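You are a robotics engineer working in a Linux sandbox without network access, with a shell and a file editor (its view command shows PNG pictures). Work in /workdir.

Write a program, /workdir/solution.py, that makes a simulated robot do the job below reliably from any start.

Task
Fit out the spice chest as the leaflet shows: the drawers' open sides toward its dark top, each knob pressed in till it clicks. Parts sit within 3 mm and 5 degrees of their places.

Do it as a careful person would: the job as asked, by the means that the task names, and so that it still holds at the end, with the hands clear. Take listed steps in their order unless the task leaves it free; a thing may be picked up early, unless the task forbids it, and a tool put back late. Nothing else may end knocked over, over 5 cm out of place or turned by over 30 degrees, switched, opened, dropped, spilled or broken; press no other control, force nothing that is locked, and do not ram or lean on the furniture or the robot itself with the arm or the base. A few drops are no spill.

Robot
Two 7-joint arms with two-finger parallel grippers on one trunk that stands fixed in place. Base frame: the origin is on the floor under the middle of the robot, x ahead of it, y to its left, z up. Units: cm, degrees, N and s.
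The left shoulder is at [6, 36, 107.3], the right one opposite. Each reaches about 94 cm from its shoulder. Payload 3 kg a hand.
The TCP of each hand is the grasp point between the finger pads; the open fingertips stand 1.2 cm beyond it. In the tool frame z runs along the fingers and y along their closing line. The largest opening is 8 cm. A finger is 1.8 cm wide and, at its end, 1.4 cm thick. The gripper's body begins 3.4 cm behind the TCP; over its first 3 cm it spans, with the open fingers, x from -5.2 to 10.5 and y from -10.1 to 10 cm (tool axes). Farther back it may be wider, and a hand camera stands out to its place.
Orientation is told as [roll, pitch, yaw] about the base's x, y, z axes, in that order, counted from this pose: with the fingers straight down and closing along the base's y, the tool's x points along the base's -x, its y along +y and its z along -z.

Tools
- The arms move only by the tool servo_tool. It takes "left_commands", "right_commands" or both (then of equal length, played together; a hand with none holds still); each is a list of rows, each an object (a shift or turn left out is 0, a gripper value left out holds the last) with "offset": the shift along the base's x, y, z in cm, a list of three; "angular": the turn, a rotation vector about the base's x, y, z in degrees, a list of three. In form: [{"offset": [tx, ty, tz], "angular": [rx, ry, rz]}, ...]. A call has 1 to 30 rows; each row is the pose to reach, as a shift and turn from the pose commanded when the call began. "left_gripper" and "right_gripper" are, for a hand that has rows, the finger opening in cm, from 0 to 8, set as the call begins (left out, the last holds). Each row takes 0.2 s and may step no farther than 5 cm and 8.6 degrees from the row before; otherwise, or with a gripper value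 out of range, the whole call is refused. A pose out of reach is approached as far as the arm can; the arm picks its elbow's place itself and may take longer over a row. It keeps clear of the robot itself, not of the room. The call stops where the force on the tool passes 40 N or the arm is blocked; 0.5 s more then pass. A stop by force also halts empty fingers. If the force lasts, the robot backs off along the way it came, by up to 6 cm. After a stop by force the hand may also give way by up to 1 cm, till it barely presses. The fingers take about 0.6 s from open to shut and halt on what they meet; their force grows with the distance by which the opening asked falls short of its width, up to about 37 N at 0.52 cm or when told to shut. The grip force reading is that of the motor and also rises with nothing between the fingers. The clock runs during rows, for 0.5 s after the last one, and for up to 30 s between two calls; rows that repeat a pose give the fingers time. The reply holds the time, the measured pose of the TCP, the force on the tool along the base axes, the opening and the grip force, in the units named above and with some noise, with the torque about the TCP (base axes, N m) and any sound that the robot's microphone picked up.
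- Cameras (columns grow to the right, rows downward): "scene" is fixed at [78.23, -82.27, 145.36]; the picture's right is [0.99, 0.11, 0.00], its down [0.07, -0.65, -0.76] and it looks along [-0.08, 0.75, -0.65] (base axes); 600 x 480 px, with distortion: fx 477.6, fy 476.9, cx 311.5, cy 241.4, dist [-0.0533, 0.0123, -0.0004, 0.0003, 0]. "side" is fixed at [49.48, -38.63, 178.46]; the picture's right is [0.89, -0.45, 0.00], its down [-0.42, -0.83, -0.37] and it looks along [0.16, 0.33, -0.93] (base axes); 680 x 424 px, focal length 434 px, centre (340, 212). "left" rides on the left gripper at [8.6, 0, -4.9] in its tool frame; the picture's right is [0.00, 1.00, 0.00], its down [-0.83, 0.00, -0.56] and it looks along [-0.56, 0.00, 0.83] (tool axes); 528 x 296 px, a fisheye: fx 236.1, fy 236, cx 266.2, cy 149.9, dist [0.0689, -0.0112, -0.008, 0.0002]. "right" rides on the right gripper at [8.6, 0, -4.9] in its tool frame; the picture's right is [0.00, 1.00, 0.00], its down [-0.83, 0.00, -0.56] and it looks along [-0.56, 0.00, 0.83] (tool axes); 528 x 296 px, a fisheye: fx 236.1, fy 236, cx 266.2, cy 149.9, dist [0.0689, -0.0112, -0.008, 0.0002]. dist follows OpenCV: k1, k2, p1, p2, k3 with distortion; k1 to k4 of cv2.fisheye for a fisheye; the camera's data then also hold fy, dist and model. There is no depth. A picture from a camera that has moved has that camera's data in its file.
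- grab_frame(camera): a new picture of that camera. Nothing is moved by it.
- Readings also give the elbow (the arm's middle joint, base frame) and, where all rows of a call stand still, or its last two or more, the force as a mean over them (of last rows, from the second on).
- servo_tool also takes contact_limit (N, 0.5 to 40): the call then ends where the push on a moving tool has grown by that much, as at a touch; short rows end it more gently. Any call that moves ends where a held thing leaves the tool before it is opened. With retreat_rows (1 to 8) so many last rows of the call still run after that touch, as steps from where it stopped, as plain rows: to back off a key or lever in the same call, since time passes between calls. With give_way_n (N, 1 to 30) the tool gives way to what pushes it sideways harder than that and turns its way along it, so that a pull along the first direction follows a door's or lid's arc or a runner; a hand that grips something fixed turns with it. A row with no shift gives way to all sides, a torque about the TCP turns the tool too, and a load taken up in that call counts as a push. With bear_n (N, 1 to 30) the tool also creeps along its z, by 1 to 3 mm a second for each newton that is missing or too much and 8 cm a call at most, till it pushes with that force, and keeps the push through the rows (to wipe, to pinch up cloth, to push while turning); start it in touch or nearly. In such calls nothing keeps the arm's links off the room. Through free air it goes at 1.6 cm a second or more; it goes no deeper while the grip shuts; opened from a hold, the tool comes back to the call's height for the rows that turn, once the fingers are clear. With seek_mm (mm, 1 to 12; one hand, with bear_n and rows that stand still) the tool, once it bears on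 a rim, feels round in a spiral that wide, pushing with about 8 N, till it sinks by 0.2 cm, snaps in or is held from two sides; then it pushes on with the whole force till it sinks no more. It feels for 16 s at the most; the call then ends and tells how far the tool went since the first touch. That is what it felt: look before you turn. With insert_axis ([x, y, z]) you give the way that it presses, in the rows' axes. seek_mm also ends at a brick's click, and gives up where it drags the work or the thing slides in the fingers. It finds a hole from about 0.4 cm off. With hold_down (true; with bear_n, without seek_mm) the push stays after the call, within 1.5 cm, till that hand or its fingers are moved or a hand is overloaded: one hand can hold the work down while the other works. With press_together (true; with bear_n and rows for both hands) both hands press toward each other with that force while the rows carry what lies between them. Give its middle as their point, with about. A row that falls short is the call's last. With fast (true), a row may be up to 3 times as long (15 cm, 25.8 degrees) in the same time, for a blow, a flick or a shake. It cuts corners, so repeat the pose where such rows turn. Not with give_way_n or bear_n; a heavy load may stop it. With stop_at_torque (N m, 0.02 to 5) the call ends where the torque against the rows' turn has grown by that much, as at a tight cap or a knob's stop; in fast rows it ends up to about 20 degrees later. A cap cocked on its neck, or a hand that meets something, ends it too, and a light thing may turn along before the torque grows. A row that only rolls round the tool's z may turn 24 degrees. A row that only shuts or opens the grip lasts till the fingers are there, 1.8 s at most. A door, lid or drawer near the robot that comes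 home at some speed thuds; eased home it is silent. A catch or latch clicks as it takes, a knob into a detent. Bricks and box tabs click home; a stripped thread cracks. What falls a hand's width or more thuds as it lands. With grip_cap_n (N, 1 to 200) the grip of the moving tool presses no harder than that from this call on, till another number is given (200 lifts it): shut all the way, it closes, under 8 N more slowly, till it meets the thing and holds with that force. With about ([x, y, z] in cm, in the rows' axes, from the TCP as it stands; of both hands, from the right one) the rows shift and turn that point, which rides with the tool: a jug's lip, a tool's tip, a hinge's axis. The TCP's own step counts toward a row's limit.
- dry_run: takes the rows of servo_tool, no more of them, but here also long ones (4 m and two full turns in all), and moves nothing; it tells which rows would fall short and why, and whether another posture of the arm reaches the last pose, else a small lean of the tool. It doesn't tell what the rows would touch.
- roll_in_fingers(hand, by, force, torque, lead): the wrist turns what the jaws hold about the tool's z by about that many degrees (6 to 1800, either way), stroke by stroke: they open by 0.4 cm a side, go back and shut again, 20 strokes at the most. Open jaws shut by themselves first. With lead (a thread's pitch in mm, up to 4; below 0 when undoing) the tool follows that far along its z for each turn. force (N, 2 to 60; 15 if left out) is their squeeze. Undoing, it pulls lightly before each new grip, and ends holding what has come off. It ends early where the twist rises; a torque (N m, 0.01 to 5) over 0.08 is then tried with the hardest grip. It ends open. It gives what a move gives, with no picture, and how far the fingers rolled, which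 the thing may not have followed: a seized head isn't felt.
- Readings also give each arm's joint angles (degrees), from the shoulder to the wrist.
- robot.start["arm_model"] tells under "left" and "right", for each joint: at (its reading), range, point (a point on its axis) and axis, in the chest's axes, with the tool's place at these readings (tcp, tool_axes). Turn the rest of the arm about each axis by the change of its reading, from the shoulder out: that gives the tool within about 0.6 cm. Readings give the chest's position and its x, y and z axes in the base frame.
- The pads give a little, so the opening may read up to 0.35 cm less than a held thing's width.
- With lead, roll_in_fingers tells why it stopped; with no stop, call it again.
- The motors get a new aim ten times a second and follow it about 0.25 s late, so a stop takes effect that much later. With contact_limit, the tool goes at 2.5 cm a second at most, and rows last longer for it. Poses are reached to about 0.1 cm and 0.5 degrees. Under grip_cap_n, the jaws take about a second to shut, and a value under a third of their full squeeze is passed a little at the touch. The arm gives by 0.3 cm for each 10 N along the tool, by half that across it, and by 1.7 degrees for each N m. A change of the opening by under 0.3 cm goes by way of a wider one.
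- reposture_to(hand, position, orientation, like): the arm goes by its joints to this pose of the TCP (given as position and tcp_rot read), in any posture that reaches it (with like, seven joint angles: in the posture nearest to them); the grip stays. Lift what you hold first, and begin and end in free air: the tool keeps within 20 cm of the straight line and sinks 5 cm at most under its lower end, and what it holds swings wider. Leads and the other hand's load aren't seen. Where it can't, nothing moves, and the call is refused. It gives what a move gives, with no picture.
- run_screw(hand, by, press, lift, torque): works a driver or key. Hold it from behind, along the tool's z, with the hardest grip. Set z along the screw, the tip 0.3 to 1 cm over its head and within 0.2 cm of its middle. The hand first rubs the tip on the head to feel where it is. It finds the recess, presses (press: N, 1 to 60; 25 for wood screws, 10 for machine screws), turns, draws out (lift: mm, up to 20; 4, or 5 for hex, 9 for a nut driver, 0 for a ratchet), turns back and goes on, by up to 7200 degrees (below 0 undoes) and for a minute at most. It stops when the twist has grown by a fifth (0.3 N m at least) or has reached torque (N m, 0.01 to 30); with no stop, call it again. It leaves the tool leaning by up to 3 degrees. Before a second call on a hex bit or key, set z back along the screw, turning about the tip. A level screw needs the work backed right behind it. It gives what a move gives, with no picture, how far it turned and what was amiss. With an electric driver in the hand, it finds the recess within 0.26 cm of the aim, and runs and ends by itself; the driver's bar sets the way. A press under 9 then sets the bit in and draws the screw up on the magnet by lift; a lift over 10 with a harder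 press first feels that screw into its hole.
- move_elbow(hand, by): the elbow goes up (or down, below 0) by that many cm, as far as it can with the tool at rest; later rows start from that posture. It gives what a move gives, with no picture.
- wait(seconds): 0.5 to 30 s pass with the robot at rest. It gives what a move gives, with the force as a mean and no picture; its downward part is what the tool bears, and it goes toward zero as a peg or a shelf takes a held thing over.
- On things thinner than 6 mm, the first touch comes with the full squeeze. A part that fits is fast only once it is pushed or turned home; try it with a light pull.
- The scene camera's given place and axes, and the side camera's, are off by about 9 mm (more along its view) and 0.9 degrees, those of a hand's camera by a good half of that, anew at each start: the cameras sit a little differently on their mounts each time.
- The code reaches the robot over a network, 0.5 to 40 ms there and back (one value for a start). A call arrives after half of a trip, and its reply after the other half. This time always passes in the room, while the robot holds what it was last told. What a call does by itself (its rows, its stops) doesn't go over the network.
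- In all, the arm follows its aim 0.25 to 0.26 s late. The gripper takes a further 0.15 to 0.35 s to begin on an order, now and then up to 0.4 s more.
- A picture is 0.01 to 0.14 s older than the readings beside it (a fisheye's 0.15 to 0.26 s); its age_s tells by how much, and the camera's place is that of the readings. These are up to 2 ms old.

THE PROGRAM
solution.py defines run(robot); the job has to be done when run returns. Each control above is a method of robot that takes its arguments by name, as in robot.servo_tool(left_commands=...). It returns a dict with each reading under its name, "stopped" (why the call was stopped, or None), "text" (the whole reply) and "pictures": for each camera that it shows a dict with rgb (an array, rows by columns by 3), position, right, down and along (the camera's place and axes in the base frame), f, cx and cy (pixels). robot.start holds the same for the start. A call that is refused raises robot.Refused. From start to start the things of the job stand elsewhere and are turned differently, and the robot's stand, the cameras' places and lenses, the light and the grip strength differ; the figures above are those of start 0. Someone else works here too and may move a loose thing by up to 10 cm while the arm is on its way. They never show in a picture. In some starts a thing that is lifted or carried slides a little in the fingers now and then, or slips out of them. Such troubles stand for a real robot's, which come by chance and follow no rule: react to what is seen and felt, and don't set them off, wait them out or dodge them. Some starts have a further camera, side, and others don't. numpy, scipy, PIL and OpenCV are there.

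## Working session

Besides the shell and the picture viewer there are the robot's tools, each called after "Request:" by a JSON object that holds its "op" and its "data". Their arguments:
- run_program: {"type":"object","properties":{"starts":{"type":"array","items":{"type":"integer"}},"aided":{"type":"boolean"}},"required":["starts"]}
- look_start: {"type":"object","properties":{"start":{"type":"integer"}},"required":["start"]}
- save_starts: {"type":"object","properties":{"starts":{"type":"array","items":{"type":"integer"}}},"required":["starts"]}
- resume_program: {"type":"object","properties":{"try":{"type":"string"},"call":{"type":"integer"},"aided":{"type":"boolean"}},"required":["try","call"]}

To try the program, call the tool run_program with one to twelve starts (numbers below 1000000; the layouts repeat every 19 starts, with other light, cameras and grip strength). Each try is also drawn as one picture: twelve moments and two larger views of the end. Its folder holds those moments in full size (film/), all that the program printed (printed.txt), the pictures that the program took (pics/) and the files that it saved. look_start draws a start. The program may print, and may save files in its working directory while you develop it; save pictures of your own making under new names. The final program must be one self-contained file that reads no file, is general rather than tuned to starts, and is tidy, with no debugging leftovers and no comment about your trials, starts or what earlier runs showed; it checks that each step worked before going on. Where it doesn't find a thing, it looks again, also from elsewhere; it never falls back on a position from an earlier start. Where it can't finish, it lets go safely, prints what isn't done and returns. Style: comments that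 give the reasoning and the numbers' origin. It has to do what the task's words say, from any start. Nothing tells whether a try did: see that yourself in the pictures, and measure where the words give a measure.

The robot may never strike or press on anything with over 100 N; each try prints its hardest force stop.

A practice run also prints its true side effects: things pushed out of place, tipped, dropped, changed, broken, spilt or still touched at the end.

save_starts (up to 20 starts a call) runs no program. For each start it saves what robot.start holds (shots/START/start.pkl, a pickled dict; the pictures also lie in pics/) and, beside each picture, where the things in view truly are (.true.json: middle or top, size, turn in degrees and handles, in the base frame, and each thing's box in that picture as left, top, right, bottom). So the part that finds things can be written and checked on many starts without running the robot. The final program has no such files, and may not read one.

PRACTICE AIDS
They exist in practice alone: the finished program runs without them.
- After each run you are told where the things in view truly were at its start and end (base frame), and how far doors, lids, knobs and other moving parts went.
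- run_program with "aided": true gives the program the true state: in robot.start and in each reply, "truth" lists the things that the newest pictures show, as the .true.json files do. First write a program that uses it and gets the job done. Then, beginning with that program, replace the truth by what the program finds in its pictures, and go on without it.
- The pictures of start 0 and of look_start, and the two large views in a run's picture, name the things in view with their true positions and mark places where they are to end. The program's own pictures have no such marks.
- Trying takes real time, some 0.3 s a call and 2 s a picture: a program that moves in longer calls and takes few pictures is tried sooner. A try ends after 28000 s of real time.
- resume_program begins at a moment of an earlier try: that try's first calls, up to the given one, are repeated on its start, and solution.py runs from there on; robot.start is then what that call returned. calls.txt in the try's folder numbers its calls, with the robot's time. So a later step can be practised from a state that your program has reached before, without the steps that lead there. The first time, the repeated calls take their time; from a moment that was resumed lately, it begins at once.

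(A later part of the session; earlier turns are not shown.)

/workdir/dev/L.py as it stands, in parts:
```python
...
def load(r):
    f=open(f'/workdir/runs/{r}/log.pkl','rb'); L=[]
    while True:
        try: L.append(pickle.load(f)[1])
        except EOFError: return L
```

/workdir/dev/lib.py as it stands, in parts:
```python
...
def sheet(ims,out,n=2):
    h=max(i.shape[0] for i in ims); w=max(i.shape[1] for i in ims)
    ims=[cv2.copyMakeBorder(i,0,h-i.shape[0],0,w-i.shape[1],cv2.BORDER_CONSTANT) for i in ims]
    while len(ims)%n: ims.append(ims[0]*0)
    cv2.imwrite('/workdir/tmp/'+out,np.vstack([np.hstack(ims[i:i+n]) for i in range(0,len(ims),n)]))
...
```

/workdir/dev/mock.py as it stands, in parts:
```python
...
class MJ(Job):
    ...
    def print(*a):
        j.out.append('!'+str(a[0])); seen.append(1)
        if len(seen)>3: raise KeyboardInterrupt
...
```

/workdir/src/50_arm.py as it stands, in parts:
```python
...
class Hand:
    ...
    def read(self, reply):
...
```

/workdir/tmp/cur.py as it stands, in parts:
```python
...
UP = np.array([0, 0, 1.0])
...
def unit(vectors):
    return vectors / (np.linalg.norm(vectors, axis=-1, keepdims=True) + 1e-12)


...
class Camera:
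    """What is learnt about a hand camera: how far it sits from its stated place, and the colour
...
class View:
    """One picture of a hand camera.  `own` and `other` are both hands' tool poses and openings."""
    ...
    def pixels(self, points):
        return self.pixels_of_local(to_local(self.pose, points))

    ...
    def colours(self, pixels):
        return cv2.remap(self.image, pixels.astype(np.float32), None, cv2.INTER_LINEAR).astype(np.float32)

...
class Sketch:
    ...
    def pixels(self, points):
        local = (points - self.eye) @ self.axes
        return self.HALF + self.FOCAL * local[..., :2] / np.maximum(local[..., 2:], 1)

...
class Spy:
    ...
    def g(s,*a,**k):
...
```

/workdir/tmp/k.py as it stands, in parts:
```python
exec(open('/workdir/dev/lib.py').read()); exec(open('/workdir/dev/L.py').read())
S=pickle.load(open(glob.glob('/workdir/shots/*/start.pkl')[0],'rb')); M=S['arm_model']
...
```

```bash
cd /workdir && cat > dev/raw.py <<'EOF'
# raw.py run fromcall tocall [step]: camera places of a run without logs
import sys,glob,json,os,numpy as np
r=sys.argv[1]; T={}
for l in open(f'/workdir/runs/{r}/calls.txt'):
    a=l.split(); T[int(a[0])]=(float(a[1]),a[3])
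for f in sorted(glob.glob(f'/workdir/runs/{r}/pics/*.json'),key=lambda f:int(os.path.basename(f).split('_')[0])):
    n=int(os.path.basename(f).split('_')[0])
    if 'true' in f or not int(sys.argv[2])<=n<=int(sys.argv[3]): continue
    j=json.load(open(f)); R=np.array([j['right'],j['down'],j['along']]).T
    M=np.array([[0,1,0],[-.83,0,-.56],[-.56,0,.83]]).T; Rt=R@np.linalg.inv(M); p=np.array(j['position'])-Rt@[8.6,0,-4.9]
    print(n,T.get(n,(0,))[0],os.path.basename(f).split('_')[1][0],p.round(1),'z',Rt[:,2].round(2))
EOF
python3 dev/raw.py 027_start113 740 1400 | cut -c1-70 | awk '{printf "%s | ", $0; if (NR%2==0) print ""}' | sed 's/  */ /g'
```

```text
754 1153.3 l [57.3 30.8 83.9] z [ 0. -0. -1.] | 759 1159.0 l [57.3 30.8 76.8] z [ 0.01 0. -1. ] | 
764 1168.7 l [73. 1.8 86.3] z [-0. -0. -1.] | 780 1191.1 l [55.7 34.8 83.8] z [ 0.01 -0.13 -0.99] | 
785 1221.9 l [55.9 34.7 76.8] z [ 0.01 -0.14 -0.99] | 793 1230.2 l [77.8 -0.7 86.4] z [ 0.1 -0.09 -0.99] | 
795 1236.4 r [ 74.9 -16.6 99.9] z [ 0.07 0.37 -0.92] | 809 1268.5 l [90.7 30.3 83.8] z [ 0.36 0.12 -0.92] | 
816 1279.4 l [90.9 30.3 76.8] z [ 0.37 0.12 -0.92] | 823 1290.0 l [73.9 9.4 99.5] z [-0.05 0.04 -1. ] | 
827 1296.9 l [73.6 -0. 99.3] z [-0.06 -0.04 -1. ] | 830 1307.9 l [72.5 2.1 99.4] z [-0.06 -0.02 -1. ] | 
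836 1326.3 l [81.1 12.3 99.2] z [ 0.25 -0.13 -0.96] | 840 1330.7 l [79.8 1. 90.5] z [ 0.18 0.21 -0.96] | 
844 1336.3 l [65.9 9.6 87.8] z [ 0. -0. -1.] | 849 1340.5 l [66. 9.6 80.9] z [ 0. -0. -1.] | 
856 1352.1 l [69.9 -4.3 99.4] z [-0.03 0.06 -1. ] | 860 1369.8 r [ 68. -15.2 99.4] z [-0.05 -0.03 -1. ] | 
871 1387.1 l [77.3 18.7 99.5] z [-0.03 0.06 -1. ] | 874 1390.1 l [75.5 7.7 99.5] z [-0.05 -0.04 -1. ] | 
877 1397.1 l [73.7 12.4 99.3] z [-0.06 -0. -1. ] | 882 1402.5 l [83. 20.3 99.2] z [ 0.24 -0.14 -0.96] | 
887 1433.3 l [81.7 6.8 94.9] z [ 0.24 0.14 -0.96] | 900 1450.9 l [75.4 17.1 99.6] z [-0.05 0.04 -1. ] | 
904 1457.2 l [77.2 6.2 99.5] z [-0.03 -0.06 -1. ] | 908 1462.2 l [74.1 10. 99.4] z [-0.06 -0.02 -1. ] | 
912 1474.2 l [82.9 20.3 99.2] z [ 0.24 -0.14 -0.96] | 916 1488.7 l [81.5 8.9 90.5] z [ 0.18 0.21 -0.96] | 
925 1499.8 l [79.5 19.6 99.4] z [-0.01 0.07 -1. ] | 930 1507.8 l [75.3 7.8 99.5] z [-0.05 -0.05 -1. ] | 
933 1511.2 l [73.6 12.3 99.5] z [-0.06 -0. -1. ] | 939 1533.3 l [85.3 19. 99. ] z [ 0.18 -0.21 -0.96] | 
943 1539.9 l [81.5 6.8 94.8] z [ 0.24 0.14 -0.96] | 952 1552.2 l [77.4 20.7 99.4] z [-0.03 0.06 -1. ] | 
958 1560.2 l [77.4 8.2 99.3] z [-0.03 -0.05 -1. ] | 961 1562.0 l [73.9 14.4 99.5] z [-0.06 0. -1. ] | 
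966 1585.2 l [82.9 22.2 99.1] z [ 0.24 -0.14 -0.96] | 970 1591.2 l [81.7 8.8 94.8] z [ 0.24 0.14 -0.96] | 
980 1605.5 l [75.6 17.2 99.5] z [-0.05 0.05 -1. ] | 984 1610.5 l [77.5 6.1 99.4] z [-0.03 -0.06 -1. ] | 
987 1612.3 l [74.4 10. 99.4] z [-0.06 -0.02 -1. ] | 992 1634.0 l [83.2 20.3 99.1] z [ 0.24 -0.14 -0.96] | 
996 1640.3 l [81.8 9. 90.5] z [ 0.18 0.21 -0.96] | 1005 1654.9 l [79.7 19.6 99.4] z [-0.02 0.06 -1. ] | 
1009 1659.3 l [75.6 7.9 99.4] z [-0.05 -0.04 -1. ] | 1012 1667.8 l [73.8 12.6 99.4] z [-0.06 -0. -1. ] | 
1019 1687.0 l [85.6 19.1 99.2] z [ 0.18 -0.21 -0.96] | 1023 1692.5 l [81.8 6.7 94.9] z [ 0.25 0.14 -0.96] | 
1032 1704.5 l [75.6 18.8 99.5] z [-0.03 0.06 -1. ] | 1038 1716.5 l [75.5 6.1 99.4] z [-0.03 -0.05 -1. ] | 
1041 1729.6 l [71.9 12.4 99.4] z [-0.07 0. -1. ] | 1045 1736.7 l [81.5 16.6 95.2] z [ 0.03 0.06 -1. ] | 
1049 1742.0 l [81.8 7.3 94.8] z [ 0.18 0.21 -0.96] | 1059 1752.9 l [75.4 17. 99.4] z [-0.05 0.04 -1. ] | 
1062 1757.8 l [77.3 6.1 99.5] z [-0.03 -0.06 -1. ] | 1065 1769.0 l [74.2 9.9 99.6] z [-0.06 -0.02 -1. ] | 
1070 1784.3 l [82.9 20.3 99.1] z [ 0.24 -0.13 -0.96] | 1074 1789.8 l [81.6 8.9 90.6] z [ 0.18 0.22 -0.96] | 
1083 1799.4 l [79.7 21.6 99.4] z [-0.01 0.07 -1. ] | 1087 1804.9 l [75.4 9.8 99.5] z [-0.05 -0.04 -1. ] | 
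1090 1821.9 l [73.8 14.5 99.5] z [-0.06 -0. -1. ] | 1096 1832.7 l [85.5 21. 99.2] z [ 0.18 -0.21 -0.96] | 
1100 1838.2 l [81.7 8.7 94.8] z [ 0.24 0.14 -0.96] | 1110 1853.6 l [75.6 18.7 99.5] z [-0.03 0.06 -1. ] | 
1116 1871.2 l [75.7 6.2 99.4] z [-0.04 -0.05 -1. ] | 1119 1880.8 l [72. 12.4 99.6] z [-0.06 -0. -1. ] | 
1123 1886.8 l [81.7 16.5 95.1] z [ 0.03 0.06 -1. ] | 1127 1890.9 l [81.8 7.4 94.9] z [ 0.18 0.21 -0.96] | 
1136 1901.5 l [75.4 19.1 99.5] z [-0.05 0.04 -1. ] | 1140 1906.7 l [77.3 8.1 99.5] z [-0.03 -0.05 -1. ] | 
1143 1915.8 l [74.1 11.9 99.5] z [-0.06 -0.03 -1. ] | 1147 1930.4 l [82.3 21.5 99.4] z [ 0.01 0.07 -1. ] | 
1151 1936.7 l [81.6 10.8 90.5] z [ 0.18 0.21 -0.96] | 1161 1949.5 l [79.7 19.6 99.4] z [-0.01 0.07 -1. ] | 
1165 1953.9 l [75.3 7.8 99.5] z [-0.05 -0.04 -1. ] | 1168 1963.6 l [73.6 12.5 99.6] z [-0.06 0. -1. ] | 
1174 1980.2 l [85.4 19.3 99.1] z [ 0.18 -0.21 -0.96] | 1178 1986.0 l [81.7 7.1 94.9] z [ 0.24 0.14 -0.96] | 
1187 1997.2 l [75.6 18.7 99.4] z [-0.03 0.06 -1. ] | 1193 2011.0 l [75.6 6.2 99.3] z [-0.03 -0.06 -1. ] | 
1196 2021.4 l [71.9 12.4 99.4] z [-0.06 0. -1. ] | 1202 2029.0 l [81.6 16.4 95.1] z [ 0.04 0.06 -1. ] | 
1206 2034.6 l [81.8 7.2 94.8] z [ 0.18 0.22 -0.96] | 1216 2048.9 l [75.6 19.1 99.5] z [-0.05 0.04 -1. ] | 
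1220 2063.5 l [77.3 8.2 99.5] z [-0.03 -0.05 -1. ] | 1224 2074.4 l [74.3 12.1 99.5] z [-0.06 -0.03 -1. ] | 
1228 2079.8 l [83.2 22.3 99.2] z [ 0.24 -0.14 -0.96] | 1232 2083.7 l [81.7 11.1 90.5] z [ 0.18 0.21 -0.96] | 
1241 2096.2 l [78. 19.5 99.4] z [-0.01 0.06 -1. ] | 1245 2111.9 l [73.7 7.7 99.4] z [-0.05 -0.05 -1. ] | 
1248 2121.2 l [72.1 12.4 99.5] z [-0.06 -0. -1. ] | 1253 2127.4 l [83.8 19.2 99.1] z [ 0.18 -0.21 -0.96] | 
1256 2130.4 l [81.3 4.7 99.2] z [ 0.25 0.14 -0.96] | 1269 2153.9 l [79.2 18.8 99.6] z [-0.03 0.06 -1. ] | 
1273 2168.1 l [77.2 7.8 99.5] z [-0.04 -0.04 -1. ] | 1276 2170.5 l [75.6 12.4 99.5] z [-0.06 0. -1. ] | 
1280 2176.2 l [84.9 20.2 99.2] z [ 0.24 -0.13 -0.96] | 1284 2182.9 l [83.6 6.7 94.9] z [ 0.24 0.14 -0.96] | 
1293 2198.7 l [75.3 17. 99.4] z [-0.05 0.04 -1. ] | 1297 2211.3 l [77.3 6.1 99.6] z [-0.03 -0.06 -1. ] | 
1301 2218.6 l [74.2 9.8 99.4] z [-0.06 -0.02 -1. ] | 1305 2224.3 l [82.9 20.2 99.1] z [ 0.24 -0.14 -0.96] | 
1309 2227.3 l [81.7 9. 90.5] z [ 0.18 0.21 -0.96] | 1319 2248.4 l [79.8 21.6 99.4] z [-0.01 0.07 -1. ] | 
1323 2262.0 l [75.6 9.7 99.5] z [-0.05 -0.04 -1. ] | 1326 2263.8 l [74. 14.4 99.4] z [-0.06 -0. -1. ] | 
1331 2271.0 l [85.6 21. 99.2] z [ 0.18 -0.21 -0.96] | 1335 2274.2 l [81.8 8.7 94.8] z [ 0.24 0.13 -0.96] | 
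1344 2286.7 l [77.3 18.8 99.6] z [-0.03 0.06 -1. ] | 1348 2318.4 l [75.4 7.8 99.5] z [-0.05 -0.04 -1. ] | 
1351 2324.4 l [73.7 12.5 99.4] z [-0.06 -0. -1. ] | 1356 2330.9 l [83. 20.4 99.1] z [ 0.24 -0.13 -0.96] | 
1360 2335.1 l [81.7 6.9 94.8] z [ 0.24 0.14 -0.96] | 1370 2347.8 l [75.5 17.1 99.5] z [-0.05 0.05 -1. ] | 
1374 0 l [77.4 6.2 99.5] z [-0.03 -0.05 -1. ] | 1377 0 l [74.2 10. 99.4] z [-0.06 -0.03 -1. ] | 
1383 0 l [83. 20.2 99.1] z [ 0.24 -0.14 -0.96] | 1386 0 l [81.6 9. 90.5] z [ 0.18 0.21 -0.96] | 
1395 0 l [79.7 17.7 99.4] z [-0.01 0.07 -1. ] | 
```

```bash
cd /workdir && cat > dev/rawcrop.py <<'EOF'
# rawcrop.py run call,call x y z half
exec(open('/workdir/dev/lib.py').read())
import json
r=sys.argv[1]; c=np.array(sys.argv[3:6],float); half=float(sys.argv[6]); ims=[]
for n in sys.argv[2].split(','):
    f=glob.glob(f'/workdir/runs/{r}/pics/{int(n):03d}_*.png')[0]; j=json.load(open(f[:-3]+'json')); j['rgb']=cv2.imread(f)
    v=View(j,Camera(),(np.eye(4),8),(np.eye(4),8))
    z=unit(c-v.eye); x=unit(np.cross(z,UP+[1e-3,0,0])); y=np.cross(z,x); g=np.linspace(-half,half,300)
    im=v.colours(v.pixels(c+g[None,:,None]*x+g[:,None,None]*y)).astype(np.uint8).copy()
    cv2.putText(im,n,(4,16),0,0.6,(0,255,255),2); ims.append(im)
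sheet(ims,'a.png',4)
EOF
python3 dev/rawcrop.py 027_start113 836,840,871,882,887,916,1305,1386 90.3 4.3 75.5 6; sed -n 885,900p runs/027_start113/calls.txt
```

```text
885 1425.0 s servo_tool
886 1428.8 s servo_tool
887 1433.3 s servo_tool
888 1434.4 s servo_tool
889 1438.0 s servo_tool
890 1439.0 s servo_tool
891 1440.0 s wait
892 1440.0 s grab_frame
893 1443.7 s servo_tool
894 1444.5 s move_elbow
895 1445.4 s servo_tool
896 1446.3 s move_elbow
897 1447.3 s wait
898 1447.3 s grab_frame
899 1449.9 s servo_tool
900 1450.9 s wait
```

View /workdir/tmp/a.png

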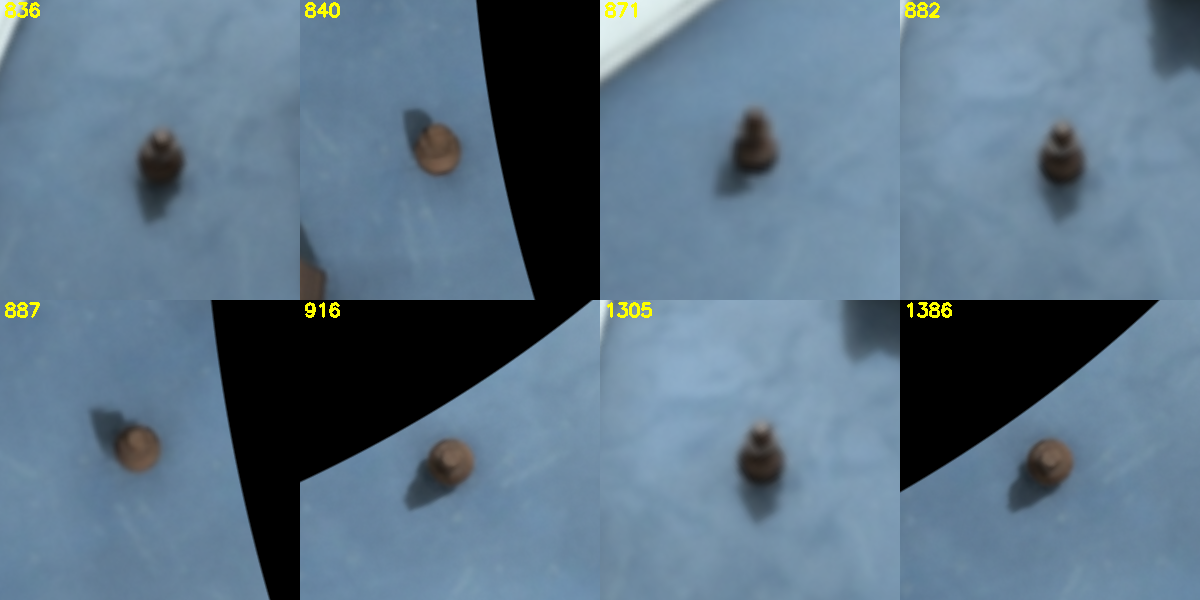

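```bash
cd /workdir && cat src/25_kit.py | sed -n 1,169p; cat dev/lib.py; cat dev/mock3.py; grep -n "HEAD\|knob" src/20_shapes.py
```

```text
FLOOR, RIM = 0.58, 7.58  # heights of the inside of the case's back panel and of its walls
DEPTH = 7.0  # height of every shelf, divider and drawer
SHELF_Y = 2.7  # the shelves' grooves lie this far to either side of the case's middle
REST_FLOOR = 0.7  # height of the bottom of the three slots in the rest


def case_shape():
    """The case lies on its back: 15.2 x 15.4 inside, walls 1.2 thick, a dark top and dark feet."""
    walls = [box(-8.8, 8.8, -8.9, 8.9, 0, FLOOR), box(-7.6, 7.6, -8.9, -7.7, FLOOR, RIM),
             box(-0.33, 0.33, 7.92, 8.9, FLOOR, RIM)]
    dark = [box(-9.53, 9.53, 8.9, 9.83, 0, 8.15)]
    for side in (-1, 1):
        walls += [box(side * 8.0, side * 8.8, -8.9, 8.9, FLOOR, RIM), box(side * 0.33, side * 7.6, 7.7, 8.9, FLOOR, RIM)]
        for y0, y1 in ((-8.9, -SHELF_Y - 0.43), (-SHELF_Y + 0.43, SHELF_Y - 0.43), (SHELF_Y + 0.43, 8.9)):
            walls.append(box(side * 7.6, side * 8.0, y0, y1, FLOOR, RIM))
        dark.append(box(side * 5.24, side * 8.8, -9.8, -8.9, 0, RIM))
    return Boards(walls, dark, spacing=0.6)


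def shelf_shape(grooved_sides):
    """15.9 x 0.8, with a groove 0.66 wide and 0.22 deep down the middle of the given faces."""
    web = [side * (0.18 if side in grooved_sides else 0.4) for side in (-1, 1)]
    return Boards([box(-7.95, -0.33, -0.4, 0.4, 0, DEPTH), box(0.33, 7.95, -0.4, 0.4, 0, DEPTH),
                   box(-7.95, 7.95, *web, 0, DEPTH)])


def drawer_shape(half_length):
    """A drawer stands on its back, with its red front up and its open side toward +y."""
    x, y, foot, front = half_length - 0.02, 2.23, 0.2, 5.8  # the back's edges are bevelled by `foot`
    sides = [box(side * x, side * (x - 0.48), -y, y, foot, front) for side in (-1, 1)]
    return Boards(sides + [box(-x, x, -y, -y + 0.4, foot, front), box(-x, x, -y, y, foot, 0.45)],
                  [box(-half_length, half_length, -2.26, 2.26, front, DEPTH)], holes=[(0, 0, 0.32)])


SHAPES = {
    'case': case_shape(),
    'lower shelf': shelf_shape((1,)),
    'upper shelf': shelf_shape((-1, 1)),
    'divider': Boards([box(-2.5, 2.5, -0.3, 0.3, 0, DEPTH)], spacing=0.3),
    'small drawer': drawer_shape(3.57),
    'wide drawer': drawer_shape(7.52),
    'knob': Turned([[(0, 0.3), (0.9, 0.33)], [(0.9, 0.64), (1.1, 0.63), (1.5, 0.42)],
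                    [(1.5, 0.42), (2.0, 0.91), (2.6, 0.92), (2.85, 0.65), (3.0, 0.2)]]),
    'rest': Boards([box(-6, 6, -8.5, 8.5, 0, REST_FLOOR)]
                   + [box(-6, 6, side * y0, side * y1, 0, 2.5) for side in (-1, 1) for y0, y1 in ((0.5, 5.5), (6.5, 8.5))],
                   spacing=0.6),
    'rack': Boards([box(-10.5, 10.5, -2.2, 2.2, 0, 1.9)], holes=[(4.2 * k, 0, 0.32) for k in range(-2, 3)],
                   spacing=0.6),
}
HEAD, HEAD_RADIUS, PEG = 2.3, 0.92, 0.9  # of a knob: height of its head's middle, its radius, its peg's length
LYING = 76  # degrees from upright, for a knob that lies on its head and its collar
BOARDS = ('lower shelf', 'upper shelf', 'divider')


class Thing:
    """A thing of the job, where it is believed to be."""

    def __init__(self, kind, frame):
        self.kind, self.shape, self.pose = kind, SHAPES[kind], frame
        self.centre, self.half = (self.shape.low + self.shape.high) / 2, (self.shape.high - self.shape.low) / 2
        self.radius = np.linalg.norm(self.half)
        self.host = None  # the case, once it is in there
        self.place = None  # its pose in the case, once it is on its way there
        self.signs = np.zeros(2)  # log odds that its -y and its +y face is open, or grooved
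        self.lost = False  # it is not where `pose` says, and has yet to be found
        self.home = False  # it has been felt to be all the way down in its place

    @property
    def middle(self):
        return to_world(self.pose, self.centre)

    @property
    def corners(self):
        return to_world(self.pose, list(itertools.product(*zip(self.shape.low, self.shape.high))))

    @property
    def top(self):
        """The point straight above its middle."""
        return self.middle + UP * (self.half / (np.abs(self.pose[2, :3]) + 1e-9)).min()

    @property
    def upright(self):
        return (abs(self.pose[2, 2]) if self.kind in BOARDS else self.pose[2, 2]) > 0.99

    @property
    def bounds(self):
        return np.array([[self.shape.low, self.shape.high]])

    def half_turn(self, axis):
        """A half turn about one of the axes through its middle, in its own frame."""
        return pose(self.centre) @ pose(turn=180 * np.eye(3)[axis]) @ pose(-self.centre)

    def symmetries(self):
        """The turns, in its own frame, that leave it as it was."""
        if self.kind == 'knob':
            return [level_pose(0, 0, 0, yaw) for yaw in range(0, 360, 30)]
        axes = {'lower shelf': (1,), 'upper shelf': (0, 1, 2), 'divider': (0, 1, 2)}.get(self.kind, ())
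        return [np.eye(4)] + [self.half_turn(axis) for axis in axes]

    def stances(self, rank):
        """Ways to leave it on the bench with its middle over the origin: upright, or one or two regrasps
        short of that.  The last resort is to leave it as it is turned."""
        if self.kind == 'knob':  # one that stands on its head is tipped until it rolls over
            turns = [[(0, 0, 0)], [(0, LYING, 0)], [(0, 115, 0)]]
        else:
            turns = [[(0, 0, 0)], [(0, 90, 0), (0, -90, 0)], [(90, 0, 0), (-90, 0, 0)] + [(180, 0, 0)] * ('drawer' in self.kind)]
        turns.append([turn_between(np.eye(4), self.pose)])
        frames = [pose(turn=turn) @ pose(-self.centre * [1, 1, rank > 0]) for turn in turns[rank]]
        return [shifted(frame, (TABLE - min(0, to_world(frame, self.shape.points)[:, 2].min())) * UP) for frame in frames]

    def better_stances(self):
        """All poses that are nearer to upright than its own."""
        ranks = [np.array([stance @ turn for stance in self.stances(rank) for turn in self.symmetries()]) for rank in range(3)]
        return np.vstack(ranks[:max(1, np.argmax([(frames[:, 2, :3] @ self.pose[2, :3]).max() for frames in ranks]))])

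    def bedded(self):
        """The pose in which it would lie on the bare bench, and how far it has to tip for that."""
        up, options = self.pose[2, :3], []
        for stance in self.stances(0) + self.stances(1) + self.stances(2) * (self.kind != 'knob'):
            for wanted in (stance @ self.symmetries())[:, 2, :3]:
                if self.kind == 'knob':  # it may have rolled any way about its axis
                    wanted = unit(up * [1, 1, 0]) * np.hypot(*wanted[:2]) + wanted[2] * UP
                angle = np.degrees(np.arccos(np.clip(up @ wanted, -1, 1)))
                turn = pose(np.r_[self.middle[:2], to_world(stance, self.centre)[2]], angle * unit(np.cross(self.pose[:3, :3] @ wanted, UP)))
                options.append((turn @ pose(-self.middle) @ self.pose, angle))
        return min(options, key=lambda option: option[1])

    def bed_down(self):
        """If it very nearly rests on the bench, take it that it does."""
        frame, angle = self.bedded()
        if angle < (14 if self.kind == 'knob' else 4.5) and abs(self.middle - to_world(frame, self.centre))[2] < 0.35:
            self.pose = frame

    def turn_round(self):
        """Exchange the beliefs about its two faces."""
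        self.pose, self.signs = self.pose @ self.half_turn(2), self.signs[::-1].copy()


# The leaflet's steps in their order, with the places of the parts in the case's frame.
STEPS = {'lower shelf': [pose((0, -SHELF_Y, FLOOR))],
         'upper shelf': [pose((0, SHELF_Y, FLOOR))],
         'divider': [level_pose(0, y, FLOOR, 90) for y in (0, 2 * SHELF_Y)],
         'small drawer': [pose((x, y, FLOOR)) for y in (0, 2 * SHELF_Y) for x in (-3.95, 3.95)],
         'wide drawer': [pose((0, -2 * SHELF_Y, FLOOR))]}
STEPS['knob'] = [place @ pose((0, 0, DEPTH - PEG)) for place in STEPS['small drawer'] + STEPS['wide drawer']]


def entry_of(kind):
    """How far above its seat a part meets its opening."""
    return PEG if kind == 'knob' else DEPTH


# The hand in the tool frame, from the stated spans and from pictures of it: body, the box on its
# back, camera, camera stalk, flange; then the three parts of each finger, shut.
HAND = np.array([box(-2.2, 2.2, -10.2, 10.2, -5.4, -3.4), box(-3.2, 3.2, -10.2, 10.2, -10.5, -5.4),
                 box(-5.3, -2, -2, 2, -8.5, -4.3), box(6.3, 10.8, -2, 2, -8.5, -3.3), box(2, 7, -1, 1, -10, -6),
                 box(-5.5, 5.5, -5.5, 5.5, -26, -10.5)]
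                + [box(-x, x, 0, side * y, z0, z1) for side in (-1, 1)
                   for x, y, z0, z1 in ((0.9, 1.5, -0.6, 1.2), (1.05, 2.3, -1.9, -0.6), (1.1, 3.0, -3.4, -1.9))])
FINGER_SIDE = np.repeat([0, -1, 1], [6, 3, 3])
FINGERS = FINGER_SIDE != 0
FINGERTIP = 1.2  # beyond the TCP


def hand_boxes(opening):
    """The hand's boxes for one opening, or for an array of them."""
    return HAND + np.multiply.outer(opening, FINGER_SIDE / 2)[..., None, None] * [0, 1, 0]


import os
os.environ['OMP_NUM_THREADS']='1'; os.environ['OPENBLAS_NUM_THREADS']='1'
import glob,pickle,time,sys
for f in sorted(glob.glob('/workdir/src/*.py')): exec(compile(open(f).read(),f,'exec'))
np.set_printoptions(precision=3,suppress=True,linewidth=200)
RUNS=[f'004_start{i}' for i in (0,1,3,7,8,18)]+[f'005_start{i}' for i in (2,5,6,9,10,11,12,13,14,15,16,17)]
def tool_of(l,h):
    T=np.eye(4); T[:3,:3]=Rotation.from_euler('xyz',l[h+'_tcp_rot'],degrees=True).as_matrix()@np.diag([-1.,1,-1]); T[:3,3]=l[h+'_position']; return T
def mkview(l,r,mounts):
    h=list(r['pictures'])[0]
    o='left' if h=='right' else 'right'
    return View(r['pictures'][h],mounts[h],(tool_of(l,h),l[h+'_opening']),(tool_of(l,o),l[o+'_opening']))
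KIND={'spice chest case':'case','one-groove shelf':'lower shelf','two-groove shelf':'upper shelf','divider':'divider','small drawer':'small drawer','wide drawer':'wide drawer','drawer knob':'knob','knob rack':'rack','shelf rest':'rest'}
def truth_things(lists):
    th={}
    for L in lists:
        for t in L:
            if t['name'] in KIND: th[(t['name'],tuple(t['centre']))]=t
    out=[]
    for t in th.values():
        x=Thing(KIND[t['name']],level_pose(*t['centre'][:2],t['foot_top_z'][0],t['yaw'])); x.t=t; out.append(x)
    return out
def survey(run):
    L=pickle.load(open(f'/workdir/runs/{run}/log.pkl','rb'))
    mounts={'left':Camera(),'right':Camera()}
    E=L[1:17] if not run.startswith('002') else L
    return [mkview(l,r,mounts) for l,r in E],truth_things([r['truth'] for l,r in E]),mounts,L
def draw(v,things,scene=None,s=2):
    im=cv2.resize(v.image[...,::-1].copy(),None,fx=s,fy=s,interpolation=cv2.INTER_CUBIC)
    for tr in traces_of(things,[v],scene or things):
        tr.snap(1.2)
        for p,o,w in zip(v.pixels(to_world(tr.thing.pose,tr.points)),tr.offset,tr.weight):
            cv2.circle(im,tuple(np.round(((p+.5)*s-.5)*16).astype(int)),16,(0,255,0) if abs(o)<.9 and w>.3 else (0,0,255),-1,cv2.LINE_AA,4)
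    return im
def sheet(ims,out,n=2):
    h=max(i.shape[0] for i in ims); w=max(i.shape[1] for i in ims)
    ims=[cv2.copyMakeBorder(i,0,h-i.shape[0],0,w-i.shape[1],cv2.BORDER_CONSTANT) for i in ims]
    while len(ims)%n: ims.append(ims[0]*0)
    cv2.imwrite('/workdir/tmp/'+out,np.vstack([np.hstack(ims[i:i+n]) for i in range(0,len(ims),n)]))
def calibrated(run):
    views,th,m,L=survey(run); M=pickle.load(open('/workdir/dev/mounts.pkl','rb'))[run]
    for k in m: m[k].mount[:]=M[k][0]; m[k].bench=M[k][1]
    for v in views: v.update()
    return views,th,m,L
def ortho(v,frame,half,z,res=0.04):
    g=np.dstack(np.meshgrid(np.arange(-half[0],half[0],res),np.arange(half[1],-half[1],-res),[z]))
    return v.colours(v.pixels(to_world(frame,g))).astype(np.uint8)[...,::-1]
def scatter(x,y,c,title,W=420,H=330):
    im=np.full((H,W,3),255,np.uint8); X=30+(x-x.min())/np.ptp(x)*(W-40); Y=H-20-(y-y.min())/np.ptp(y)*(H-45)
    col=cv2.applyColorMap((255*(c-c.min())/np.ptp(c)).astype(np.uint8)[:,None],cv2.COLORMAP_JET)[:,0]
    for t in np.linspace(0,1,6):
        cv2.putText(im,f'{x.min()+t*np.ptp(x):.0f}',(int(20+t*(W-45)),H-4),0,.38,(0,0,0)); cv2.putText(im,f'{y.min()+t*np.ptp(y):.0f}',(0,int(H-18-t*(H-45))),0,.38,(0,0,0))
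    for a,b,k in zip(X,Y,col): cv2.circle(im,(int(a),int(b)),2,tuple(map(int,k)),-1)
    cv2.putText(im,f'{title} [{c.min():.0f}..{c.max():.0f}]',(30,12),0,.42,(0,0,0)); return im
# recover from states taken from real logs: mock3.py run:pic ...
__name__='x'; exec(open('/workdir/dev/mock.py').read()); exec(open('/workdir/dev/L.py').read())
import builtins
def from_state(st,k=0):
    r=Mock(k); j=MJ(r); j.robot=r; j.out=[]; j.front,j.walls,j.drawn=st['front'],walls_at(st['walls'][1,3,1]-st['walls'][1,4,1]),st['drawn'].copy()
    for t,(kind,T,lost,signs,place) in zip(j.things,st['things']):
        t.pose,t.lost,t.place=T.copy(),False,place; t.host=j.case if place is not None else None; t.home=place is not None
    for h in j.hands: j.park(h)
    return j
def go(j,name,t=None):
    global print
    t0=time.time(); seen=[]; t=t or [t for t in j.standing if not t.upright][0]; j.dropped=t
    st=f'{name} {short(t)} {t.middle.round()} up{t.pose[2,:3].round(1)}'.replace('  ',' ')
    def print(*a):
        j.out.append('!'+str(a[0])[9:40]); seen.append(1)
        if len(seen)>2: raise KeyboardInterrupt
    def press(h,p):
        p.home=True
        if p is t: raise KeyboardInterrupt
    j.press=press
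    try: j.work()
    except KeyboardInterrupt: pass
    builtins.print('OK' if t.home else 'FAIL',st,f'cpu{time.time()-t0:.0f}',' '.join(j.out),sorted(set(j.robot.notes))[::3] or '',flush=True)
if sys.argv[1:] and ':' in sys.argv[1]:
  for a in sys.argv[1:]:
    run,i=a.split(':'); go(from_state([p for p in load(run) if p.get('i')==int(i)][0]['state']),a)
```

```bash
cd /workdir && cat src/27_room.py; cat dev/mock.py 2>/dev/null | head -120; cat dev/mock2.py | head -60
```

```text
# ---------------------------------------------------------------------------------------------
# Room and reach.  A solid is a box in the base frame: its three axes, its middle and its half sides.
# ---------------------------------------------------------------------------------------------
def solids(boxes, frames):
    """Boxes (..., B, 2, 3) given in frames (..., 4, 4), as solids (..., B, 5, 3)."""
    axes = np.swapaxes(frames[..., :3, :3], -1, -2)
    middles = boxes.mean(axis=-2) @ axes + frames[..., None, :3, 3]
    result = np.empty(middles.shape[:-1] + (5, 3), np.float32)
    result[..., :3, :], result[..., 3, :] = axes[..., None, :, :], middles
    result[..., 4, :] = (boxes[..., 1, :] - boxes[..., 0, :]) / 2
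    return result


NOTHING = np.empty((0, 5, 3), np.float32)


def solids_of(things):
    return np.concatenate([solids(thing.shape.boxes, thing.pose) for thing in things] + [NOTHING])


def grown(shapes, margin):
    result = shapes.copy()
    result[..., 4, :] += margin
    return result


def gaps(groups, others, enough=3.0):
    """For each group of solids (N, B, 5, 3), the least gap to any of the others (M, 5, 3), by
    separating axes; negative where they overlap.  Gaps over `enough` are not worked out."""
    result = np.full(len(groups), enough)
    spans = [(np.abs(shapes[..., :3, :]) * shapes[..., 4, :, None]).sum(axis=-2) for shapes in (groups, others)]
    near = np.ones(groups.shape[:2] + (len(others),), bool)
    for k in range(3):
        near &= np.abs(groups[:, :, None, 3, k] - others[:, 3, k]) < spans[0][:, :, None, k] + spans[1][:, k] + enough
    group, member, other = np.nonzero(near)
    first, second = groups[group, member], others[other]
    turn = first[:, :3] @ second[:, :3].transpose(0, 2, 1)
    size, a, b = np.abs(turn), first[:, 4], second[:, 4]
    way = np.einsum('nij,nj->ni', first[:, :3], second[:, 3] - first[:, 3])
    gap = np.maximum((np.abs(way) - a - np.einsum('nij,nj->ni', size, b)).max(axis=1),
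                     (np.abs(np.einsum('ni,nij->nj', way, turn)) - b - np.einsum('ni,nij->nj', a, size)).max(axis=1))
    for i, j in itertools.product(range(3), repeat=2):
        (i1, i2), (j1, j2) = ((i + 1) % 3, (i + 2) % 3), ((j + 1) % 3, (j + 2) % 3)
        apart = (np.abs(way[:, i2] * turn[:, i1, j] - way[:, i1] * turn[:, i2, j]) - a[:, i1] * size[:, i2, j]
                 - a[:, i2] * size[:, i1, j] - b[:, j1] * size[:, i, j2] - b[:, j2] * size[:, i, j1])
        sine = np.hypot(turn[:, i1, j], turn[:, i2, j])
        gap = np.maximum(gap, np.where(sine > 0.05, apart / (sine + 1e-9), -np.inf))
    np.minimum.at(result, group, gap)
    return result


def block(*limits):
    return solids(box(*limits)[None], np.eye(4))


BENCH_TOP = block(45, 130, -130, 80, TABLE - 20, TABLE)
LEAFLET = block(100, 130, -130, 80, TABLE, 102)  # it leans away at the back of the bench


def walls_at(left):
    """What stands round the bench: the leaflet, and the wall on the left, which runs on past the robot."""
    return np.concatenate([LEAFLET, block(-10, 130, left, 90, TABLE, 200)])


SHOULDER = {'left': np.array([6, 36, 107.3]), 'right': np.array([6, -36, 107.3])}
# The wrist lies 20.7 behind the TCP and 8.8 off the tool's axis, toward the shoulder, and the arm
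# stretches until it is 71.9 from the shoulder.
WRIST_BACK, WRIST_OFF, STRETCH = 20.7, 8.8, 71.7
FOLDED = 42  # with the wrist nearer than this, the elbow swings back and may go out to the wall
UPPER_ARM, FOREARM, CRANK = 32.7, 39.3, np.radians(12)  # the forearm's axis passes above the elbow joint
ROLL_MIDDLE, ROLL_RANGE = {'left': -45, 'right': 45}, 152  # the last joint's, counted from the wrist's side
MOST_LEAN = 55  # of the tool; up to here these figures agree with the arm's readings


def posture(side, tools):
    """For tool poses: the wrist's place, the last joint's turn from its middle, and the tool's lean."""
    axis = tools[..., :3, 2]
    back = tools[..., :3, 3] - WRIST_BACK * axis
    inward = SHOULDER[side] - back - [0, 0, 10]  # the forearm bends down onto the tool, not up
    inward = unit(inward - (inward * axis).sum(axis=-1, keepdims=True) * axis)
    roll = np.degrees(np.arctan2((inward * tools[..., :3, 1]).sum(axis=-1), (inward * tools[..., :3, 0]).sum(axis=-1)))
    return back + WRIST_OFF * inward, wrapped(roll - ROLL_MIDDLE[side]), np.degrees(np.arccos(np.clip(-axis[..., 2], -1, 1)))


def stretch(side, tools):
    return np.linalg.norm(posture(side, tools)[0] - SHOULDER[side], axis=-1)


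def upright_stretch(side, points):
    """The stretch with the fingers straight down at these points."""
    way = np.asarray(points) - SHOULDER[side]
    return np.hypot(np.hypot(way[..., 0], way[..., 1]) - WRIST_OFF, way[..., 2] + WRIST_BACK)


def forearm_slant(length):
    """The angle between the forearm and the line from the shoulder to the wrist, when that is this long."""
    return np.arccos(np.clip((length ** 2 + FOREARM ** 2 - UPPER_ARM ** 2) / (2 * length * FOREARM), -1, 1)) + CRANK


def strain(side, tools, most_lean=MOST_LEAN):
    """What tool poses cost: leaning, and nearness to the arm's limits.  Infinite beyond them."""
    wrist, roll, lean = posture(side, tools)
    line, length = unit(wrist - SHOULDER[side]), np.linalg.norm(wrist - SHOULDER[side], axis=-1)
    cost = (lean / 25) ** 2 + ramp(length, STRETCH - 2.2, STRETCH) + ramp(np.abs(roll), ROLL_RANGE - 40, ROLL_RANGE)
    # The wrist may flip over where the tool comes to point higher than the forearm.
    slant = forearm_slant(length)[..., None]
    above = np.sin(slant) * line + np.cos(slant) * unit(UP - line * line[..., 2:])
    cost += 2 * ramp((above * tools[..., :3, 2]).sum(axis=-1), -0.2, 0.3)
    return np.where((length > STRETCH) | (length < FOLDED) | (np.abs(roll) > ROLL_RANGE) | (lean > most_lean), np.inf, cost)


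def swivel_of(side, tool, elbow):
    """How far the elbow has swung about the line from the shoulder to the wrist, from its highest place."""
    line = unit(posture(side, tool)[0] - SHOULDER[side])
    level = unit(np.cross(UP, line))
    return np.arctan2(level @ (elbow - SHOULDER[side]), np.cross(line, level) @ (elbow - SHOULDER[side]))


def arm_solids(side, tools, opening, swivel=0.0):
    """Hand, wrist and forearm at tool poses (N, 4, 4), with the margins that they have to keep."""
    hand = grown(solids(hand_boxes(opening), tools), np.where(FINGERS, 0.05, 0.4)[:, None])
    axis, wrist = tools[:, :3, 2], posture(side, tools)[0]
    for _ in range(2):
        line, length = unit(wrist - SHOULDER[side]), np.linalg.norm(wrist - SHOULDER[side], axis=1, keepdims=True)
        level = unit(np.cross(UP, line))
        slant, above = forearm_slant(length), np.cos(swivel) * np.cross(line, level) + np.sin(swivel) * level
        forearm, elbow = np.sin(slant) * above - np.cos(slant) * line, np.cross(above, line)
        # The wrist's hinge is square to the forearm and the tool's axis.  Where these are nearly in line
        # it stays like the elbow's, and where the tool points higher still, the wrist bends backward.
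        hinge = np.cross(axis, forearm)
        bent = ramp(np.linalg.norm(hinge, axis=1, keepdims=True), 0.1, 0.35)
        hinge = unit(hinge) * np.where((hinge * elbow).sum(axis=1, keepdims=True) > -0.1, 1, -1)
        aside = unit(np.cross(bent * hinge + (1 - bent) * elbow, axis))
        wrist = tools[:, :3, 3] - WRIST_BACK * axis + WRIST_OFF * aside
    frames = np.tile(np.eye(4), (2, len(tools), 1, 1))
    for frame, along in zip(frames, (forearm, aside)):
        third = unit(np.cross(along, np.cross(axis, aside)))
        frame[:, :3] = np.stack([along, np.cross(third, along), third, wrist], axis=2)
    # The forearm ends in a plate on the side toward the other arm; at the elbow it bulges the other way.
    inner = {'left': -1, 'right': 1}[side]
    forearm = np.array([box(14, 44, -5.5, 5.5, -5.5, 5.5), box(-4.5, 24, 0, 12 * inner, -4.5, 4.5),
                        box(34, 42, 0, -10.5 * inner, -3, 3)])
    return np.concatenate([hand, solids(forearm, frames[0]), solids(box(-13, 4.5, -5.5, 5.5, -8, 5)[None], frames[1])], axis=1)


exec(open('/workdir/dev/lib.py').read())
Ls=pickle.load(open('/workdir/dev/layouts.pkl','rb'))
def short(t): return ''.join(w[0] for w in t.kind.split())
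class Mock:
    class Refused(Exception): pass
    def __init__(s,k):
        st=pickle.load(open(f'/workdir/shots/{k%19}/start.pkl','rb')); s.T={h:tool_of(st,h) for h in('left','right')}; s.o={'left':8.,'right':8.}; s.t=0; s.w=0; s.n=0; s.start=s.reply(); s.notes=[]
    def reply(s):
        r={'text':'','stopped':None,'time':s.t}
        for h in s.T:
            r[h+'_position']=s.T[h][:3,3].copy(); r[h+'_tcp_rot']=Rotation.from_matrix((s.T[h]@DOWNWARD)[:3,:3]).as_euler('xyz',degrees=True); r[h+'_force']=[0,0,0]; r[h+'_opening']=s.o[h]; r[h+'_elbow']=SHOULDER[h]+30*UP; r[h+'_joint angles']=[0,0,0,90,0,50,0]
        return r
    def move_elbow(s,**k): return s.reply()
    def wait(s,seconds): s.t+=seconds; return s.reply()
    def servo_tool(s,**k):
        s.n+=1
        for h in s.T:
            if h+'_commands' in k:
                T0=s.T[h]; prev=T0
                if h+'_gripper' in k: s.o[h]=k[h+'_gripper'] or s.w; s.w=0
                for r in k[h+'_commands']:
                    T=pose(T0[:3,3]+r['offset'],r['angular']); T[:3,:3]=T[:3,:3]@T0[:3,:3]; s.t+=.2
                    assert np.linalg.norm(T[:3,3]-prev[:3,3])<5 and np.linalg.norm(turn_between(prev,T))<8.6
                    if stretch(h,T)>71.9: s.notes.append(f'stretch{stretch(h,T):.1f}')
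                    if abs(posture(h,T)[1])>162: s.notes.append(f'roll{posture(h,T)[1]:.0f}')
                    prev=T
                s.T[h]=T; s.t+=.5
        return s.reply()
def layout(k):
    th=truth_things([Ls[k%19]])
    if not any(t.kind=='rest' for t in th):
        u=[t for t in th if t.kind=='upper shelf'][0]; th.append(Thing('rest',shifted(u.pose,-.7*UP)))
    if k>=19:   # perturbed copies
        rng=np.random.default_rng(k)
        for t in th:
            if t.kind in('case','knob') or 'drawer' in t.kind:
                for _ in range(30):
                    p=t.pose; t.pose=shifted(p@level_pose(0,0,0,rng.uniform(-180,180) if t.kind!='case' else rng.choice([0,0,90,-90,180])+rng.uniform(-30,30)),np.r_[rng.uniform(-6,6,2),0])
                    if gaps(solids(t.bounds,t.pose)[None],np.concatenate([solids(o.bounds,o.pose) for o in th if o is not t]))[0]>1.5 and t.corners[:,0].min()>53.5 and min(np.linalg.norm(t.middle-SHOULDER[s]) for s in SHOULDER)<93.5 and (t.kind!='case' or t.middle[0]<84): break
                    t.pose=p
    return th
class MJ(Job):
    def survey(s):
        for t in layout(s.k):
            m=[x for x in s.all(t.kind) if x.lost][0]; m.pose,m.lost=t.pose,False
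        for h in s.hands: s.park(h)
        s.front,left=pickle.load(open('/workdir/dev/edges.pkl','rb'))[s.k%19]; s.walls=walls_at(left-.5)
    def confirm(s,*a): return 1
    def gauge(s,*a): return 1
    def review(s,p): pass
    def press(s,h,p): p.home=True
    def inspect(s): pass
    def pinch(s,plan,ready,off):
        h=plan.hand; T=plan.thing.pose@plan.pick; sk=np.linalg.norm(turn_between(plan.pick,plan.grip)); ln=posture(h.side,T)[2]
        s.out.append(('=>' if h.other.held else '')+f'{h.side[0].upper()}{short(plan.thing)}'+(f'{ln:.0f}°' if ln>1 else '')+(f'sk{sk:.0f}' if sk>1 else '')+('x' if plan.width>6.9 else '')+(f'({plan.cost:.1f})' if plan.cost>3 else ''))
        s.robot.w=plan.width; Job.pinch(s,plan,ready,off)
    def drag(s,t):
        m=t.middle; ok=Job.drag(s,t)
        if ok:
            s.out.append(f'drag{(t.middle-m)[:2].round()}'); t.lost=False
            if gaps(solids(t.bounds,t.bedded()[0])[None],s.obstacles(t))[0]>-.1: t.pose=t.bedded()[0]
        return ok
    def put_down(s,h,g): s.out.append(f'>[{g[0,3]:.0f},{g[1,3]:.0f}'+(' '+'xyz'[np.abs(g[2,:3]).argmax()]+str(round(tilt_of(g))) if tilt_of(g)>1 else '')+']'); Job.put_down(s,h,g)
    def slide(s,b,r,sh):
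        ok=Job.slide(s,b,r,sh)
        if ok: s.out.append(f'~{b.kind}[{sh[0]:.0f},{sh[1]:.0f}]')
        return ok
    def watch(s,*a):
        w=Job.watch(s,*a)
        if not w: s.out.append('nw')
        return w
support=lambda *a:(1,50)
Hand.look=lambda s:s.read(s.robot.wait(.6))
if __name__=='__main__':
  for k in eval(sys.argv[1]):
    r=Mock(k); j=MJ(r); j.k=k; j.robot=r; j.out=[]; t0=time.time()
    import builtins; seen=[]
    def print(*a):
        j.out.append('!'+str(a[0])); seen.append(1)
        if len(seen)>3: raise KeyboardInterrupt
    try: j.work()
    except KeyboardInterrupt: pass
    builtins.print(k,'OK' if all(t.host for t in j.all(*STEPS)) else 'FAIL',f'cpu{time.time()-t0:.0f} t{r.t:.0f} n{r.n}',' '.join(j.out),sorted(set(r.notes))[::3] or '',flush=True)
__name__='x'; exec(open('/workdir/dev/mock.py').read())
import builtins
D=pickle.load(open('/workdir/dev/drops0.pkl','rb'))+pickle.load(open('/workdir/dev/drops1.pkl','rb'))
print=builtins.print
for name,sc,idx,front,walls in D[int(sys.argv[1])::2]:
    if sys.argv[2:] and name not in sys.argv[2:]: continue
    r=Mock(int(name[:2])); j=MJ(r); j.robot=r; j.out=[]; t0=time.time()
    kn=sc[idx][0]=='knob'
    if kn: sc=[(k,p if k in('case','knob','rest','rack') else pose((0,0,0))) for k,p in sc]
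    j.things=[Thing(k,p) for k,p in sc]; j.case=j.things[0]; j.rest=j.all('rest')[0]; j.front,j.walls=front,walls_at(walls[1,3,1]-walls[1,4,1]); t=j.things[idx]
    if abs(t.pose[2,2])>.99 and t.corners[:,2].min()<TABLE+1 and (t.kind in BOARDS or t.pose[2,2]>0): continue
    for h in j.hands: j.park(h)
    t.bed_down()
    st=f'{name} {t.kind} up{t.pose[2,:3].round(1)} low {t.corners[:,2].min()-TABLE:.1f}'
    try:
        for _ in range(7):
            if not j.regrasp(t): j.out.append('STUCK'); break
            if t.lost: j.out.append(str(t.middle.round())); break
            if t.pose[2,2]**2>.999 and (t.kind in BOARDS or t.pose[2,2]>0): break
    except Mishap as m: j.out.append('!'+str(m))
    print(st,f'cpu{time.time()-t0:.0f}',' '.join(j.out),sorted(set(r.notes))[::3] or '',flush=True)
```

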